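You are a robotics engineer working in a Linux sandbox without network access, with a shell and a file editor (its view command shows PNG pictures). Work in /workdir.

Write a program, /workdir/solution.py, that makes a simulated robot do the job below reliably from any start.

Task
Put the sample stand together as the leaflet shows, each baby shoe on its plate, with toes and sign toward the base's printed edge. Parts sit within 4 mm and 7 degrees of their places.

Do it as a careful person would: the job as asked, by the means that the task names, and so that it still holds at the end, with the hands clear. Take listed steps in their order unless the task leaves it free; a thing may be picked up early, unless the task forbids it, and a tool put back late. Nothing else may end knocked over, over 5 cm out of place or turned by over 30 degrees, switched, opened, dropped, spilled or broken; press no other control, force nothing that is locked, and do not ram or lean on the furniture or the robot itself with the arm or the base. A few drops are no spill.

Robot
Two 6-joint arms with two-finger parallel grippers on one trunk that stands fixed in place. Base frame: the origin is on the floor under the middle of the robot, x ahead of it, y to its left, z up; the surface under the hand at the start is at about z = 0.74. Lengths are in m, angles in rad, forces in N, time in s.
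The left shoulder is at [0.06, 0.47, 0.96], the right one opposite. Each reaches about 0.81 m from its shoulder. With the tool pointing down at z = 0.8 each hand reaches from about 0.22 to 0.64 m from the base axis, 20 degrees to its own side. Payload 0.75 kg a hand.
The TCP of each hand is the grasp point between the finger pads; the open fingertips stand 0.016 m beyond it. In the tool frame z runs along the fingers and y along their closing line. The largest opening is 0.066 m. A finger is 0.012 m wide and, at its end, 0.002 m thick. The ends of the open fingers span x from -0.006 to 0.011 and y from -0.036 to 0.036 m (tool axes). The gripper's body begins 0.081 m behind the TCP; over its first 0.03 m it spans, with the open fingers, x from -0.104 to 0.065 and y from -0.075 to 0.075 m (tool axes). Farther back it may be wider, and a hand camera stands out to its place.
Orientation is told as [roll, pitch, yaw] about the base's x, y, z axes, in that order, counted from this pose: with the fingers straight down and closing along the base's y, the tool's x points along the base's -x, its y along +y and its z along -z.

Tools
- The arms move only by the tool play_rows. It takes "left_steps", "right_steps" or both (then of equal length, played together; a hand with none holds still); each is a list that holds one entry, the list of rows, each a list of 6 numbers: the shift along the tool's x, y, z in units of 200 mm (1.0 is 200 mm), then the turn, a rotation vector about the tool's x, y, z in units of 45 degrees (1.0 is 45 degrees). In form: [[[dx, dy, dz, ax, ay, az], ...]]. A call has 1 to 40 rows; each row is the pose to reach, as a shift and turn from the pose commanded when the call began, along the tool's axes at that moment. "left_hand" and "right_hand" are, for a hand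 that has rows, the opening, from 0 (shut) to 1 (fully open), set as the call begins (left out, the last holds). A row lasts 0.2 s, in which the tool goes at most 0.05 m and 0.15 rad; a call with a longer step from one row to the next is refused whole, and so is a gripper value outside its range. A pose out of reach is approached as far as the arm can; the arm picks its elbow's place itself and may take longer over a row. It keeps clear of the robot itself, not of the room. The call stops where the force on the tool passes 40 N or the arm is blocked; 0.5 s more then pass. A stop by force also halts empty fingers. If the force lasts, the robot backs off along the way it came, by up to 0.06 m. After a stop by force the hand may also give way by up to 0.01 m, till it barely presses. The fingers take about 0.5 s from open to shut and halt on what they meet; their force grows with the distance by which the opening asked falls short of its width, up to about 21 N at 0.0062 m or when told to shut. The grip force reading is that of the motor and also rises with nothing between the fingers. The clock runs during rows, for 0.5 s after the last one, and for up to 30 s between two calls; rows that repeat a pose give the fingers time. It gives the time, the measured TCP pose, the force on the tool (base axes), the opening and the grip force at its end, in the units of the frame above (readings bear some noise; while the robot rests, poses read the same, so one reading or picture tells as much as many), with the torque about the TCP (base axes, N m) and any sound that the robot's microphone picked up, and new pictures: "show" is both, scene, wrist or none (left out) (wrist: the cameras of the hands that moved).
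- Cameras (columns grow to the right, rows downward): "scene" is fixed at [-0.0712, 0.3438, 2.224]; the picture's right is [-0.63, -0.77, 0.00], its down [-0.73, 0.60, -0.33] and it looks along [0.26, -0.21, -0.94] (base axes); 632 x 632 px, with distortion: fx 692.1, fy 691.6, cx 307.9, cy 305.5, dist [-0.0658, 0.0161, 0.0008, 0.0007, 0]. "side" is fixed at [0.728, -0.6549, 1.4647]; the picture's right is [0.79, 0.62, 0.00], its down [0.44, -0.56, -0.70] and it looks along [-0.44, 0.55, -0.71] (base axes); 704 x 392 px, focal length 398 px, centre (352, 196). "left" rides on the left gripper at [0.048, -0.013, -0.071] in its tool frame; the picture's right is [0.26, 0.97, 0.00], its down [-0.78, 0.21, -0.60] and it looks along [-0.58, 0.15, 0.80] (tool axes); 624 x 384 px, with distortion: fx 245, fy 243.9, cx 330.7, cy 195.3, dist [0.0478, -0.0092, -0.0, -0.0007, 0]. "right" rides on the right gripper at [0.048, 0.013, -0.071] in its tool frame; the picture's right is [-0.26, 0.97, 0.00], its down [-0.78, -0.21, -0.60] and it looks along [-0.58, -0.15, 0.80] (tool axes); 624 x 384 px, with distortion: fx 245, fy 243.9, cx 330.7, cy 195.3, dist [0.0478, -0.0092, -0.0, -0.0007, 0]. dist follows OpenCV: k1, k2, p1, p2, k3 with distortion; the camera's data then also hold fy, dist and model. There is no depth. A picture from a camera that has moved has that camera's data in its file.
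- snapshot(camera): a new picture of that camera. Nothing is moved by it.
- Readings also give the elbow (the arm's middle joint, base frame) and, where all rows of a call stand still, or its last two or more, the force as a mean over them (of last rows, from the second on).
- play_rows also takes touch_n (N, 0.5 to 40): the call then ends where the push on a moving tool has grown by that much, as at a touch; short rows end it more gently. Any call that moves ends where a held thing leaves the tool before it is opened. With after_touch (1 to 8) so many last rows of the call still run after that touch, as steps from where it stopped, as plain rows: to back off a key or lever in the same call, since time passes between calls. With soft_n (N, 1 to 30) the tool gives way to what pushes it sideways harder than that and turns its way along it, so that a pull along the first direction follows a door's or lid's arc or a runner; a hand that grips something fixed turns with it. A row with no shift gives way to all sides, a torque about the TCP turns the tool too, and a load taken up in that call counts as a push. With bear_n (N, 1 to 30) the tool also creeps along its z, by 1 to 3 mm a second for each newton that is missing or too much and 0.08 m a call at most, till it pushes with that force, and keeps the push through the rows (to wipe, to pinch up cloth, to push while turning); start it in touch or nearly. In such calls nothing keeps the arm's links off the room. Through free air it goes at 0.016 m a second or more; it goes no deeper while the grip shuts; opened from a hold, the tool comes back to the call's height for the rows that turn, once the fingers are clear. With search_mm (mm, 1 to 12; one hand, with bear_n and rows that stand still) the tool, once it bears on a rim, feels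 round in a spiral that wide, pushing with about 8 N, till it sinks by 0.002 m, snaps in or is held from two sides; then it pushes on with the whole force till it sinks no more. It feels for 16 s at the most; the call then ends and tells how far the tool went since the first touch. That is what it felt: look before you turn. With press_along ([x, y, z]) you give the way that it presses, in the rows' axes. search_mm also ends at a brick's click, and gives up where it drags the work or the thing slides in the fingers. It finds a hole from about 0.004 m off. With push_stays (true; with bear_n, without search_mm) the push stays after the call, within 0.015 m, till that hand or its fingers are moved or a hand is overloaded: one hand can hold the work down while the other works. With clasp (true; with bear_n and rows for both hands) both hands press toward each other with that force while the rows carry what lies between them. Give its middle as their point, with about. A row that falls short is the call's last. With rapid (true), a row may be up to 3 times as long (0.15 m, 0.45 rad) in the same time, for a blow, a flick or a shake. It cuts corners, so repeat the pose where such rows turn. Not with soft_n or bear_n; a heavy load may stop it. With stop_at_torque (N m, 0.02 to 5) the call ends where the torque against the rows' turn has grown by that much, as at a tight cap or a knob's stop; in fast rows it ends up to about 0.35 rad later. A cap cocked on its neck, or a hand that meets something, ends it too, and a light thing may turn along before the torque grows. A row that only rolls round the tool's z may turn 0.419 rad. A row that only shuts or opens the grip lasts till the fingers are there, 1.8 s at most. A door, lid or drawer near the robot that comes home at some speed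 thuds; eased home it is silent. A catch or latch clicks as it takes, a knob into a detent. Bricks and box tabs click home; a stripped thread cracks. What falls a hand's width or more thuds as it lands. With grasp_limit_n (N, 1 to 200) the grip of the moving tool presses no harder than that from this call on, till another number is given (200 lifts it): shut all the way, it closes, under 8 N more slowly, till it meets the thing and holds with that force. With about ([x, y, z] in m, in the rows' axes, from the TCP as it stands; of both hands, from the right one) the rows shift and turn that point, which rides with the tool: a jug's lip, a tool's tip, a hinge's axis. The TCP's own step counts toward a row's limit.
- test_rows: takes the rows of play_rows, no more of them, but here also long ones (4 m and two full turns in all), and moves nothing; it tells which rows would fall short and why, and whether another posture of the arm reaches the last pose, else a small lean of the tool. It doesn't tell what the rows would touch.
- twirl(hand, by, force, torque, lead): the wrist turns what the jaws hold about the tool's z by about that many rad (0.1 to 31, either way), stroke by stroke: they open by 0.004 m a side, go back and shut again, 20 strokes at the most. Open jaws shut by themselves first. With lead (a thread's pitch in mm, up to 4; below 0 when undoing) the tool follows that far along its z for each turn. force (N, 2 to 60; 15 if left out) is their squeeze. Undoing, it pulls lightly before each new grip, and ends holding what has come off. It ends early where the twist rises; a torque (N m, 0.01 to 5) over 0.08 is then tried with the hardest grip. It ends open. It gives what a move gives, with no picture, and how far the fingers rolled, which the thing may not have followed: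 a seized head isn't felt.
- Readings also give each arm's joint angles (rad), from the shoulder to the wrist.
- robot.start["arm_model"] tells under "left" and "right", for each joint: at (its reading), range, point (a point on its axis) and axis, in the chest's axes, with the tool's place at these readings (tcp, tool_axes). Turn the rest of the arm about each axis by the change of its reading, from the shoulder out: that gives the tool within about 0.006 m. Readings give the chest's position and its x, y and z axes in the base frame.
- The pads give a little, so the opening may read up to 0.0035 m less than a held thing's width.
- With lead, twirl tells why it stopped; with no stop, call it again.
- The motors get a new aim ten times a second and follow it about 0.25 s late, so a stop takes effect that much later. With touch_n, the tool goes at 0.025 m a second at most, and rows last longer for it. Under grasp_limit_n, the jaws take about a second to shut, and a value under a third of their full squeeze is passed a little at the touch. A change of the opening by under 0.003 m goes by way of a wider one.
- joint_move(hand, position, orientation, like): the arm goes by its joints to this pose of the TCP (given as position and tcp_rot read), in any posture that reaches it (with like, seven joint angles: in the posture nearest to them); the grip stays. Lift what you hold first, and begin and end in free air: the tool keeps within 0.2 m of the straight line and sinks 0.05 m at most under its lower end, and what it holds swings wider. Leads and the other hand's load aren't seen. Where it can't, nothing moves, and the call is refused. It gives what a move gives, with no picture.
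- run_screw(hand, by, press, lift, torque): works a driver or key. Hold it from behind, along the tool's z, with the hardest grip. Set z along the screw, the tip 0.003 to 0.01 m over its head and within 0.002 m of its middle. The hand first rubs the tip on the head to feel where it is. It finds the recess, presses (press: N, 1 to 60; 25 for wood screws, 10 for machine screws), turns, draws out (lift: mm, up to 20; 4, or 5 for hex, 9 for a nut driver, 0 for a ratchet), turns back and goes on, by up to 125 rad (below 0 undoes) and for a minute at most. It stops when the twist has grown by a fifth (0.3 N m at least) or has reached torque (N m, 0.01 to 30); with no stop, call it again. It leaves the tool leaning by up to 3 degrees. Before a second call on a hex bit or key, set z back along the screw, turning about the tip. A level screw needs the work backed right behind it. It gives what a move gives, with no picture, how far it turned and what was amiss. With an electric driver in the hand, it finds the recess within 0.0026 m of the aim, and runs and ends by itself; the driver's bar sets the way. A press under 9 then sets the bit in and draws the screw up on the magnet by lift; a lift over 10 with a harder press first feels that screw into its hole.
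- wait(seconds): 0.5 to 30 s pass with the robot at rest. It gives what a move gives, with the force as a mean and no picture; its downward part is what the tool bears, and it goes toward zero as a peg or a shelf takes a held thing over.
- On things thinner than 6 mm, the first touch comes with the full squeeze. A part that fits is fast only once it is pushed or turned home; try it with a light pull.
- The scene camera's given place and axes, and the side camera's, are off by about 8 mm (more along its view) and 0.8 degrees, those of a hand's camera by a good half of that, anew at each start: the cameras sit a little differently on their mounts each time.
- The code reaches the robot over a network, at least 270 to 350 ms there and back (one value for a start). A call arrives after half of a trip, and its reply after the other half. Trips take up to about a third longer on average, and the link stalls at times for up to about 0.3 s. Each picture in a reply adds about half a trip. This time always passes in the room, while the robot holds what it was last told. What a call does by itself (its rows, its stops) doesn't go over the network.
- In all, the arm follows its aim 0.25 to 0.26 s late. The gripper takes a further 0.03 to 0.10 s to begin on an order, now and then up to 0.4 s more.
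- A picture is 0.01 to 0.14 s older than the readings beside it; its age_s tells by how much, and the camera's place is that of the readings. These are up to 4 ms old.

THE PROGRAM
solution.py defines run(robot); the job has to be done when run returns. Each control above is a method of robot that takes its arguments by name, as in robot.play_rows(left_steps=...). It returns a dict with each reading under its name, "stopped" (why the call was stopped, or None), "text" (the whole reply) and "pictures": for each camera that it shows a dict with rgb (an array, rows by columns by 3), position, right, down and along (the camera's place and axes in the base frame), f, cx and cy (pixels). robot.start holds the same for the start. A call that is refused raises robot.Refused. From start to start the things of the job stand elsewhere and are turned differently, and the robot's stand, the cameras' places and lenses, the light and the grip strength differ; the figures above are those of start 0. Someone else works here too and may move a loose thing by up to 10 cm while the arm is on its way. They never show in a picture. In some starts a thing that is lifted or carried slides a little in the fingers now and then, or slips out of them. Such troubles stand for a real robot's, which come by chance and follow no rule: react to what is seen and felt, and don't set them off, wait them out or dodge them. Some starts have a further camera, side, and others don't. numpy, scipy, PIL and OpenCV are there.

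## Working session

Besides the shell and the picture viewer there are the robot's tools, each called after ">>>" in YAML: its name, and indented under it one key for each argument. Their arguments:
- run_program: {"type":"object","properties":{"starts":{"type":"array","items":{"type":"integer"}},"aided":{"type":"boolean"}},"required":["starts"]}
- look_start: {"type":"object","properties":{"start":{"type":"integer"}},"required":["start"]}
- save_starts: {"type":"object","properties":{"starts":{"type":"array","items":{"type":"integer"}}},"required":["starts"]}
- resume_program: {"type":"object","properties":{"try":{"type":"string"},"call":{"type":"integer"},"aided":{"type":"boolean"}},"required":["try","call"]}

Start 0 reads:
clock: 0.0
left_position: [0.2819, 0.0628, 1.0518]
left_tcp_rot: [0.014, 0.007, -0.005]
left_force: [-0.7, -0.2, -0.6]
left_ft_torque: [0.01, 0.01, 0.0]
left_grip_width: 0.0659
left_grasp_force: 0.0
left_joint angles: [1.072, 0.391, 0.0, 1.058, 0.0, 1.71, 1.066]
left_elbow: [0.1404, 0.3202, 1.2131]
right_position: [0.3603, -0.2105, 0.995]
right_tcp_rot: [-0.011, 0.01, 0.003]
right_force: [-0.9, 0.9, 0.0]
right_ft_torque: [0.0, 0.0, 0.0]
right_grip_width: 0.0659
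right_grasp_force: 0.0
right_joint angles: [0.714, 0.154, 0.0, 1.593, 0.0, 1.41, 0.71]
right_elbow: [0.1407, -0.4033, 1.2469]
chest position: [-0.0001, -0.0, 0.9601]
chest axes: [[1.0, -0.0002, 0.0], [0.0002, 1.0, 0.0], [0.0, 0.0, 1.0]]
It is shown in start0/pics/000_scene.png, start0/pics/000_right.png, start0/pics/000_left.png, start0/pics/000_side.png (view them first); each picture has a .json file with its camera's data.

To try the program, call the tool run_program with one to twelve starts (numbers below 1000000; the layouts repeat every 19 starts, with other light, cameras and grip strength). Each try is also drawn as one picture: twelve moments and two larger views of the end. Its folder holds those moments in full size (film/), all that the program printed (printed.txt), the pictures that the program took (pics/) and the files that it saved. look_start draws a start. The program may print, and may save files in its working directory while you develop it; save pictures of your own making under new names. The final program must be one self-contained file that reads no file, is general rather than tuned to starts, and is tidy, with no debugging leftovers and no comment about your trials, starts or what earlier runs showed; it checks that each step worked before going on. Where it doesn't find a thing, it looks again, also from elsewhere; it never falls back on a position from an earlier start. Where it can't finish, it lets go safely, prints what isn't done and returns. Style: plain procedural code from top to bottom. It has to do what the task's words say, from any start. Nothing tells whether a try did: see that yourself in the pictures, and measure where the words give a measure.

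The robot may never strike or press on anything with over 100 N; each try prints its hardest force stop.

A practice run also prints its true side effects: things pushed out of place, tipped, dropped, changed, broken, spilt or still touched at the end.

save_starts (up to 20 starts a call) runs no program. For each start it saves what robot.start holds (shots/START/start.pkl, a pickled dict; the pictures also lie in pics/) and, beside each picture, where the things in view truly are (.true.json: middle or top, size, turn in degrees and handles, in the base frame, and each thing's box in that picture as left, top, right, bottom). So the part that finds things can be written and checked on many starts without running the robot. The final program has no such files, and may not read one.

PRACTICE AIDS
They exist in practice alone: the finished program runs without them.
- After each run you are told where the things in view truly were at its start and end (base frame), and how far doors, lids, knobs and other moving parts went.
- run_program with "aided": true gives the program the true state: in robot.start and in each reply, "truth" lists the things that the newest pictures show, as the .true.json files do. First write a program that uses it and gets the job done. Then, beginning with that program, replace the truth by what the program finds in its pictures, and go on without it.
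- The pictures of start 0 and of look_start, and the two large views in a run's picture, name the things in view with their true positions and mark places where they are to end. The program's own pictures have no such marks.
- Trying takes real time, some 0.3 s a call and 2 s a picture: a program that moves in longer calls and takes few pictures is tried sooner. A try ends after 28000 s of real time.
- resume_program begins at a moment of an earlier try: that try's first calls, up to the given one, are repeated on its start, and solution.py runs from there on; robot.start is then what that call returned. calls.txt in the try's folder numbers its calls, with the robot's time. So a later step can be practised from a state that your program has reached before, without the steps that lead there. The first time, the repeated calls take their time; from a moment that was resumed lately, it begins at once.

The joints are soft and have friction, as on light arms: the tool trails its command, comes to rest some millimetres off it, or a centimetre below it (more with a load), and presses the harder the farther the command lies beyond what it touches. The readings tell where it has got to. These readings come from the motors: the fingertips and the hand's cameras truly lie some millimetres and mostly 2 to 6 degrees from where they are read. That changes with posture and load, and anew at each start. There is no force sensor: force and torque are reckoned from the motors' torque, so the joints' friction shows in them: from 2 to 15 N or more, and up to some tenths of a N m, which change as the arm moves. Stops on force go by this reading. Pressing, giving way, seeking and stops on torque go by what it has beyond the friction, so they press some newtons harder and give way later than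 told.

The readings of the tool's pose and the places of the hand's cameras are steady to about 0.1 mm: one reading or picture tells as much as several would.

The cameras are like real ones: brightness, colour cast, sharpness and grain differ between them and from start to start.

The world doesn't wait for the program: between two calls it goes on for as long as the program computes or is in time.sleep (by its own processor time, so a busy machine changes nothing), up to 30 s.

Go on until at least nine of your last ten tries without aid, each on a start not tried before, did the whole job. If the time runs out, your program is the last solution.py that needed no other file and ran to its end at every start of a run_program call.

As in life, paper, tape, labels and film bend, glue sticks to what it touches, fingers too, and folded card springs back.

```bash
cd /workdir; ls -laR . | head -50; cat start0/pics/*.json; nproc; free -g; python3 -c "import cv2, numpy, scipy; print(cv2.__version__, numpy.__version__, scipy.__version__)"
```

```text
.:
total 16
drwxr-xr-x  4 agent agent 4096 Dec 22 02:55 .
drwxr-xr-x 22 root  root  4096 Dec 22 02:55 ..
drwxr-xr-x  2 agent agent 4096 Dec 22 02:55 pics
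drwxr-xr-x  3 agent agent 4096 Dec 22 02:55 start0

./pics:
total 8
drwxr-xr-x 2 agent agent 4096 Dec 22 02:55 .
drwxr-xr-x 4 agent agent 4096 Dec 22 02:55 ..

./start0:
total 12
drwxr-xr-x 3 agent agent 4096 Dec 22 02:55 .
drwxr-xr-x 4 agent agent 4096 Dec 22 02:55 ..
drwxr-xr-x 2 agent agent 4096 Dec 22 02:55 pics

./start0/pics:
total 1476
drwxr-xr-x 2 agent agent   4096 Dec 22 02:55 .
drwxr-xr-x 3 agent agent   4096 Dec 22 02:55 ..
-rw-r--r-- 1 agent agent    273 Jan  1  1970 000_left.json
-rw-r--r-- 1 agent agent 285135 Jan  1  1970 000_left.png
-rw-r--r-- 1 agent agent    278 Jan  1  1970 000_right.json
-rw-r--r-- 1 agent agent 289765 Jan  1  1970 000_right.png
-rw-r--r-- 1 agent agent    277 Jan  1  1970 000_scene.json
-rw-r--r-- 1 agent agent 495137 Jan  1  1970 000_scene.png
-rw-r--r-- 1 agent agent    196 Jan  1  1970 000_side.json
-rw-r--r-- 1 agent agent 410707 Jan  1  1970 000_side.png
{"position": [0.234, 0.049, 1.1232], "right": [-0.2521, 0.9676, 0.0156], "down": [0.7813, 0.1939, 0.5933], "along": [0.5711, 0.1618, -0.8047], "f": 245.0, "cx": 330.7, "cy": 195.3, "fy": 243.9, "dist": [0.0478, -0.0092, -0.0, -0.0007, 0], "model": "radial", "age_s": 0.013}{"position": [0.3132, -0.1976, 1.0659], "right": [0.2525, 0.9676, -0.0127], "down": [0.7829, -0.1965, 0.5903], "along": [0.5686, -0.1591, -0.8071], "f": 245.0, "cx": 330.7, "cy": 195.3, "fy": 243.9, "dist": [0.0478, -0.0092, -0.0, -0.0007, 0], "model": "radial", "age_s": 0.034}{"position": [-0.0712, 0.3438, 2.224], "right": [-0.6339, -0.7734, 0.0], "down": [-0.7288, 0.5973, -0.3348], "along": [0.2589, -0.2122, -0.9423], "f": 692.1, "cx": 307.9, "cy": 305.5, "fy": 691.6, "dist": [-0.0658, 0.0161, 0.0008, 0.0007, 0], "model": "radial", "age_s": 0.048}{"position": [0.728, -0.6549, 1.4647], "right": [0.7852, 0.6192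, 0.0], "down": [0.4398, -0.5576, -0.7041], "along": [-0.436, 0.5528, -0.7101], "f": 398.0, "cx": 352.0, "cy": 196.0, "age_s": 0.079}2
               total        used        free      shared  buff/cache   available
Mem:               3           0           3           0           0           3
Swap:              0           0           0
4.12.0 2.3.5 1.16.1
```

View /workdir/start0/pics/000_scene.png

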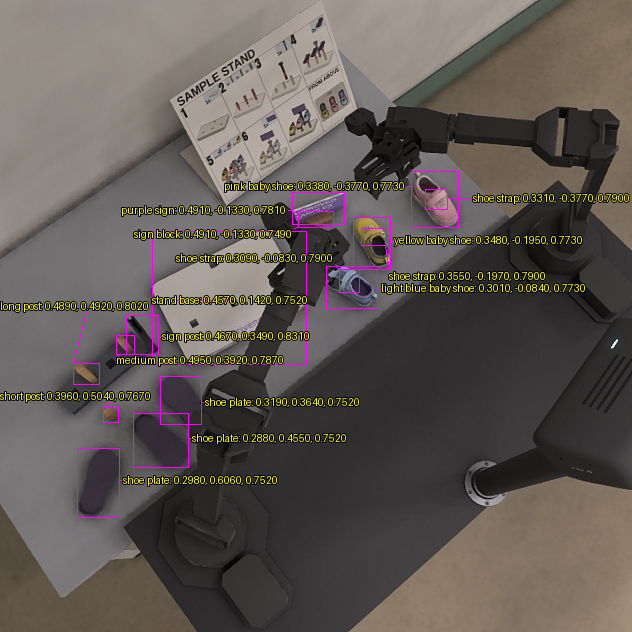

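View /workdir/start0/pics/000_right.png

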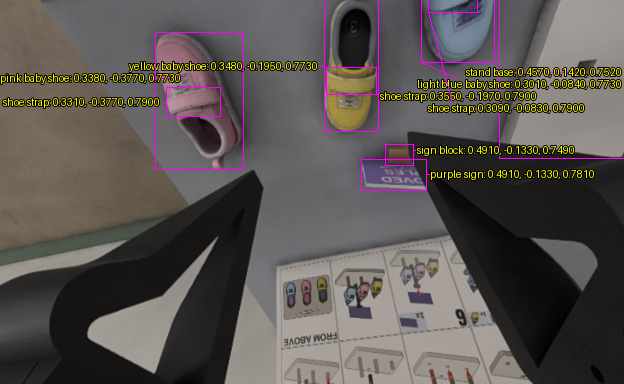

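View /workdir/start0/pics/000_left.png

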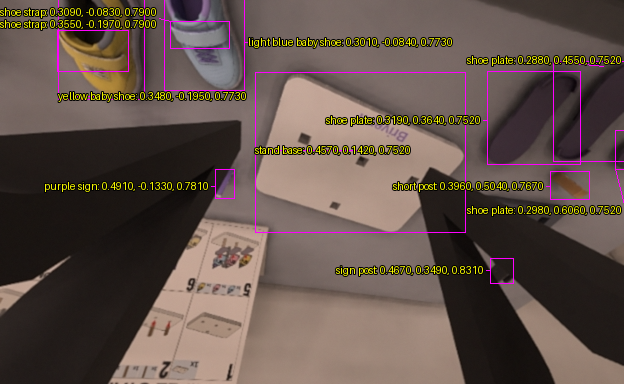

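View /workdir/start0/pics/000_side.png

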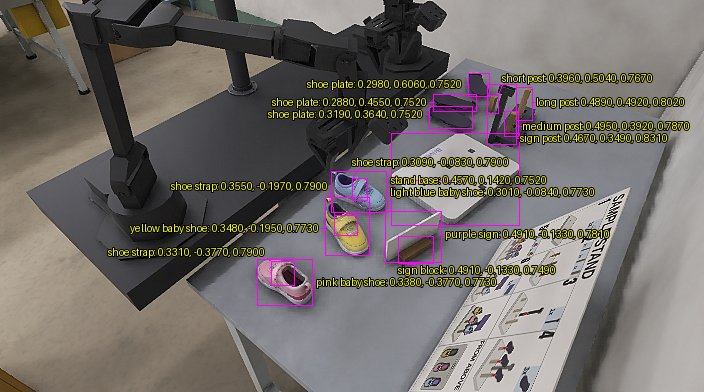

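>>> save_starts:
  starts: [0,1,2,3,4,5,6,7,8,9,10,11,12,13,14,15,16,17,18]

```text
shots/0: start.pkl, pics/000_scene.true.json, pics/000_right.true.json, pics/000_left.true.json, pics/000_side.true.json
shots/1: start.pkl, pics/000_scene.true.json, pics/000_right.true.json, pics/000_left.true.json, pics/000_side.true.json
shots/2: start.pkl, pics/000_scene.true.json, pics/000_right.true.json, pics/000_left.true.json, pics/000_side.true.json
shots/3: start.pkl, pics/000_scene.true.json, pics/000_right.true.json, pics/000_left.true.json, pics/000_side.true.json
shots/4: start.pkl, pics/000_scene.true.json, pics/000_right.true.json, pics/000_left.true.json, pics/000_side.true.json
shots/5: start.pkl, pics/000_scene.true.json, pics/000_right.true.json, pics/000_left.true.json, pics/000_side.true.json
shots/6: start.pkl, pics/000_scene.true.json, pics/000_right.true.json, pics/000_left.true.json, pics/000_side.true.json
shots/7: start.pkl, pics/000_scene.true.json, pics/000_right.true.json, pics/000_left.true.json, pics/000_side.true.json
shots/8: start.pkl, pics/000_scene.true.json, pics/000_right.true.json, pics/000_left.true.json, pics/000_side.true.json
shots/9: start.pkl, pics/000_scene.true.json, pics/000_right.true.json, pics/000_left.true.json, pics/000_side.true.json
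shots/10: start.pkl, pics/000_scene.true.json, pics/000_right.true.json, pics/000_left.true.json, pics/000_side.true.json
shots/11: start.pkl, pics/000_scene.true.json, pics/000_right.true.json, pics/000_left.true.json, pics/000_side.true.json
shots/12: start.pkl, pics/000_scene.true.json, pics/000_right.true.json, pics/000_left.true.json, pics/000_side.true.json
shots/13: start.pkl, pics/000_scene.true.json, pics/000_right.true.json, pics/000_left.true.json, pics/000_side.true.json
shots/14: start.pkl, pics/000_scene.true.json, pics/000_right.true.json, pics/000_left.true.json, pics/000_side.true.json
shots/15: start.pkl, pics/000_scene.true.json, pics/000_right.true.json, pics/000_left.true.json, pics/000_side.true.json
shots/16: start.pkl, pics/000_scene.true.json, pics/000_right.true.json, pics/000_left.true.json, pics/000_side.true.json
shots/17: start.pkl, pics/000_scene.true.json, pics/000_right.true.json, pics/000_left.true.json, pics/000_side.true.json
shots/18: start.pkl, pics/000_scene.true.json, pics/000_right.true.json, pics/000_left.true.json, pics/000_side.true.json
```

```bash
cd /workdir; ls shots/0 shots/0/pics; cat shots/0/pics/000_scene.true.json; python3 -c "
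import pickle
d=pickle.load(open('shots/0/start.pkl','rb'))
for k,v in d.items():
    if k=='pictures':
        for c,p in v.items(): print(c,{a:(b if a!='rgb' else b.shape) for a,b in p.items()})
    else: print(k,repr(v))
"
```

```text
shots/0:
pics
start.pkl

shots/0/pics:
000_left.json
000_left.png
000_left.true.json
000_right.json
000_right.png
000_right.true.json
000_scene.json
000_scene.png
000_scene.true.json
000_side.json
000_side.png
000_side.true.json
{"time_s": 0.0, "things": [{"name": "stand base", "centre": [0.457, 0.142, 0.752], "size": [0.3, 0.21, 0.024], "yaw": -100.0, "tilt": 0, "foot_top_z": [0.74, 0.764], "box": [152, 231, 306, 364]}, {"name": "short post", "centre": [0.396, 0.504, 0.767], "size": [0.016, 0.016, 0.055], "yaw": -14.0, "tilt": 0, "foot_top_z": [0.74, 0.795], "box": [103, 407, 118, 422]}, {"name": "shoe plate", "centre": [0.298, 0.606, 0.752], "size": [0.062, 0.14, 0.025], "yaw": -144.0, "tilt": 0, "foot_top_z": [0.74, 0.765], "box": [77, 448, 119, 517]}, {"name": "yellow baby shoe", "centre": [0.348, -0.195, 0.773], "size": [0.058, 0.145, 0.067], "yaw": -107.0, "tilt": 0, "foot_top_z": [0.74, 0.807], "box": [353, 217, 390, 269]}, {"name": "medium post", "centre": [0.495, 0.392, 0.787], "size": [0.016, 0.016, 0.085], "yaw": -87.0, "tilt": 0, "foot_top_z": [0.745, 0.83], "box": [116, 335, 134, 354]}, {"name": "shoe plate", "centre": [0.288, 0.455, 0.752], "size": [0.062, 0.14, 0.025], "yaw": 99.0, "tilt": 0, "foot_top_z": [0.74, 0.765], "box": [133, 413, 188, 467]}, {"name": "pink baby shoe", "centre": [0.338, -0.377, 0.773], "size": [0.058, 0.145, 0.067], "yaw": 91.0, "tilt": 0, "foot_top_z": [0.74, 0.807], "box": [411, 171, 458, 227]}, {"name": "long post", "centre": [0.489, 0.492, 0.802], "size": [0.016, 0.016, 0.115], "yaw": -87.0, "tilt":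 0, "foot_top_z": [0.745, 0.86], "box": [73, 363, 99, 384]}, {"name": "shoe plate", "centre": [0.319, 0.364, 0.752], "size": [0.062, 0.14, 0.025], "yaw": -88.0, "tilt": 0, "foot_top_z": [0.74, 0.765], "box": [160, 376, 201, 424]}, {"name": "light blue baby shoe", "centre": [0.301, -0.084, 0.773], "size": [0.058, 0.145, 0.067], "yaw": -78.0, "tilt": 0, "foot_top_z": [0.74, 0.807], "box": [326, 266, 377, 308]}, {"name": "sign post", "centre": [0.467, 0.349, 0.831], "size": [0.04, 0.016, 0.182], "yaw": -179.0, "tilt": 0, "foot_top_z": [0.74, 0.922], "box": [126, 315, 158, 354]}, {"name": "purple sign", "centre": [0.491, -0.133, 0.781], "size": [0.15, 0.005, 0.07], "yaw": -107.0, "tilt": 0, "foot_top_z": [0.746, 0.816], "box": [292, 192, 344, 224]}, {"name": "shoe strap", "centre": [0.355, -0.197, 0.79], "handles": [[0.345, -0.221, 0.775]], "moves": "turns", "axis": [-0.96, 0.29, 0.0], "pivot": [0.359, -0.173, 0.772], "now": -0.0, "shut_open": [0.0, 110.0], "box": [361, 228, 385, 245]}, {"name": "shoe strap", "centre": [0.309, -0.083, 0.79], "handles": [[0.311, -0.109, 0.775]], "moves": "turns", "axis": [-0.98, -0.21, 0.0], "pivot": [0.3, -0.06, 0.772], "now": -0.0, "shut_open": [0.0, 110.0], "box": [339, 269, 359, 292]}, {"name": "shoe strap", "centre": [0.331, -0.377, 0.79], "handles": [[0.333, -0.351, 0.775]], "moves": "turns", "axis": [1.0, 0.02, 0.0], "pivot": [0.335, -0.402, 0.772], "now": -0.0, "shut_open": [0.0, 110.0], "box": [425, 189, 447, 209]}, {"name": "sign block", "centre": [0.491, -0.133, 0.749], "size": [0.08, 0.05, 0.018], "yaw": -107.0, "tilt": 0, "foot_top_z": [0.74, 0.758], "box": [298, 211, 333, 227]}]}stopped None
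text 'clock: 0.0\nleft_position: [0.2819, 0.0628, 1.0518]\nleft_tcp_rot: [0.014, 0.007, -0.005]\nleft_force: [-0.7, -0.2, -0.6]\nleft_ft_torque: [0.01, 0.01, 0.0]\nleft_grip_width: 0.0659\nleft_grasp_force: 0.0\nleft_joint angles: [1.072, 0.391, 0.0, 1.058, 0.0, 1.71, 1.066]\nleft_elbow: [0.1404, 0.3202, 1.2131]\nright_position: [0.3603, -0.2105, 0.995]\nright_tcp_rot: [-0.011, 0.01, 0.003]\nright_force: [-0.9, 0.9, 0.0]\nright_ft_torque: [0.0, 0.0, 0.0]\nright_grip_width: 0.0659\nright_grasp_force: 0.0\nright_joint angles: [0.714, 0.154, 0.0, 1.593, 0.0, 1.41, 0.71]\nright_elbow: [0.1407, -0.4033, 1.2469]\nchest position: [-0.0001, -0.0, 0.9601]\nchest axes: [[1.0, -0.0002, 0.0], [0.0002, 1.0, 0.0], [0.0, 0.0, 1.0]]'
clock 0.0
left_position [0.2819, 0.0628, 1.0518]
left_tcp_rot [0.014, 0.007, -0.005]
left_force [-0.7, -0.2, -0.6]
left_ft_torque [0.01, 0.01, 0.0]
left_grip_width 0.0659
left_grasp_force 0.0
left_joint angles [1.072, 0.391, 0.0, 1.058, 0.0, 1.71, 1.066]
left_elbow [0.1404, 0.3202, 1.2131]
right_position [0.3603, -0.2105, 0.995]
right_tcp_rot [-0.011, 0.01, 0.003]
right_force [-0.9, 0.9, 0.0]
right_ft_torque [0.0, 0.0, 0.0]
right_grip_width 0.0659
right_grasp_force 0.0
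right_joint angles [0.714, 0.154, 0.0, 1.593, 0.0, 1.41, 0.71]
right_elbow [0.1407, -0.4033, 1.2469]
chest position [-0.0001, -0.0, 0.9601]
chest axes [[1.0, -0.0002, 0.0], [0.0002, 1.0, 0.0], [0.0, 0.0, 1.0]]
scene {'position': array([-0.0712,  0.3438,  2.224 ]), 'right': array([-0.6339, -0.7734,  0.    ]), 'down': array([-0.7288,  0.5973, -0.3348]), 'along': array([ 0.2589, -0.2122, -0.9423]), 'f': 692.1, 'cx': 307.9, 'cy': 305.5, 'fy': 691.6, 'dist': array([-0.0658,  0.0161,  0.0008,  0.0007,  0.    ]), 'model': 'radial', 'age_s': 0.048, 'rgb': (632, 632, 3)}
right {'position': array([ 0.3132, -0.1976,  1.0659]), 'right': array([ 0.2525,  0.9676, -0.0127]), 'down': array([ 0.7829, -0.1965,  0.5903]), 'along': array([ 0.5686, -0.1591, -0.8071]), 'f': 245.0, 'cx': 330.7, 'cy': 195.3, 'fy': 243.9, 'dist': array([ 0.0478, -0.0092, -0.    , -0.0007,  0.    ]), 'model': 'radial', 'age_s': 0.034, 'rgb': (384, 624, 3)}
left {'position': array([0.234 , 0.049 , 1.1232]), 'right': array([-0.2521,  0.9676,  0.0156]), 'down': array([0.7813, 0.1939, 0.5933]), 'along': array([ 0.5711,  0.1618, -0.8047]), 'f': 245.0, 'cx': 330.7, 'cy': 195.3, 'fy': 243.9, 'dist': array([ 0.0478, -0.0092, -0.    , -0.0007,  0.    ]), 'model': 'radial', 'age_s': 0.013, 'rgb': (384, 624, 3)}
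side {'position': array([ 0.728 , -0.6549,  1.4647]), 'right': array([0.7852, 0.6192, 0.    ]), 'down': array([ 0.4398, -0.5576, -0.7041]), 'along': array([-0.436 ,  0.5528, -0.7101]), 'f': 398.0, 'cx': 352.0, 'cy': 196.0, 'age_s': 0.079, 'rgb': (392, 704, 3)}
arm_model {'left': {'at': [1.07198, 0.39095, 0.0, 1.05697, 0.00017, 1.7106, 1.06692], 'range': [[-3.05433, 3.05433], [-1.81514, 1.22173], [0.0, 0.0], [0.03491, 3.10669], [-3.05433, 3.05433], [-1.8326, 2.19911], [-3.05433, 3.05433]], 'point': [[0.06, 0.47, -0.048], [0.06, 0.47, 0.0], [0.06, 0.47, 0.0], [0.141, 0.3213, 0.2547], [0.236, 0.147, 0.2792], [0.2835, 0.0598, 0.2915], [0.2826, 0.0614, 0.1867]], 'axis': [[0.0, 0.0, -1.0], [0.8781, 0.4784, 0.0], [0.0, 0.0, 0.0], [0.8781, 0.4784, 0.0], [-0.4748, 0.8715, -0.1226], [0.8782, 0.4784, -0.0002], [0.0082, -0.0147, 0.9999]], 'slides': [False, False, False, False, False, False, False], 'tcp': [0.2819, 0.0628, 0.0917], 'tool_axes': [[-1.0, 0.0042, 0.0075], [0.0043, 0.9999, 0.0147], [-0.0074, 0.0147, -0.9999]]}, 'right': {'at': [0.71349, 0.15289, 0.0, 1.59401, -0.00052, 1.40953, 0.70965], 'range': [[-3.05433, 3.05433], [-1.81514, 1.22173], [0.0, 0.0], [0.03491, 3.10669], [-3.05433, 3.05433], [-1.8326, 2.19911], [-3.05433, 3.05433]], 'point': [[0.06, -0.47, -0.0481], [0.06, -0.47, 0.0], [0.06, -0.47, 0.0], [0.1391, -0.4016, 0.2874], [0.288, -0.2727, 0.2524], [0.3624, -0.2083, 0.2348], [0.3612, -0.2094, 0.1301]], 'axis': [[0.0, 0.0, 1.0], [-0.6544, 0.7561, 0.0], [0.0, 0.0, 0.0], [-0.6544, 0.7561, 0.0], [0.7444, 0.6443, -0.1753], [-0.6545, 0.7561, -0.0005], [-0.011, -0.0102, -0.9999]], 'slides': [False, False, False, False, False, False, False], 'tcp': [0.3603, -0.2103, 0.0351], 'tool_axes': [[-0.9999, -0.0031, 0.0102], [-0.0032, 0.9999, -0.0101], [-0.0102, -0.0102, -0.9999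]]}}
```

```bash
cd /workdir; mkdir -p v; cat > mont.py <<'E'
import pickle, cv2, numpy as np, sys
def load(s): return pickle.load(open(f'/workdir/shots/{s}/start.pkl','rb'))
def save(n,im): cv2.imwrite('/workdir/v/'+n+'.png', np.ascontiguousarray(im[...,::-1]))
if __name__=='__main__':
    d=load(0)
    for c,p in d['pictures'].items():
        save('s0_'+c, cv2.resize(p['rgb'],None,fx=2.5,fy=2.5,interpolation=cv2.INTER_CUBIC))
    for k in range(0,19,6):
        ims=[load(s)['pictures']['scene']['rgb'] for s in range(k,min(k+6,19))]
        while len(ims)<6: ims.append(ims[0]*0)
        save(f'sc{k}', np.vstack([np.hstack(ims[:3]),np.hstack(ims[3:])]))
E
python3 mont.py
```

```text
(no output)
```

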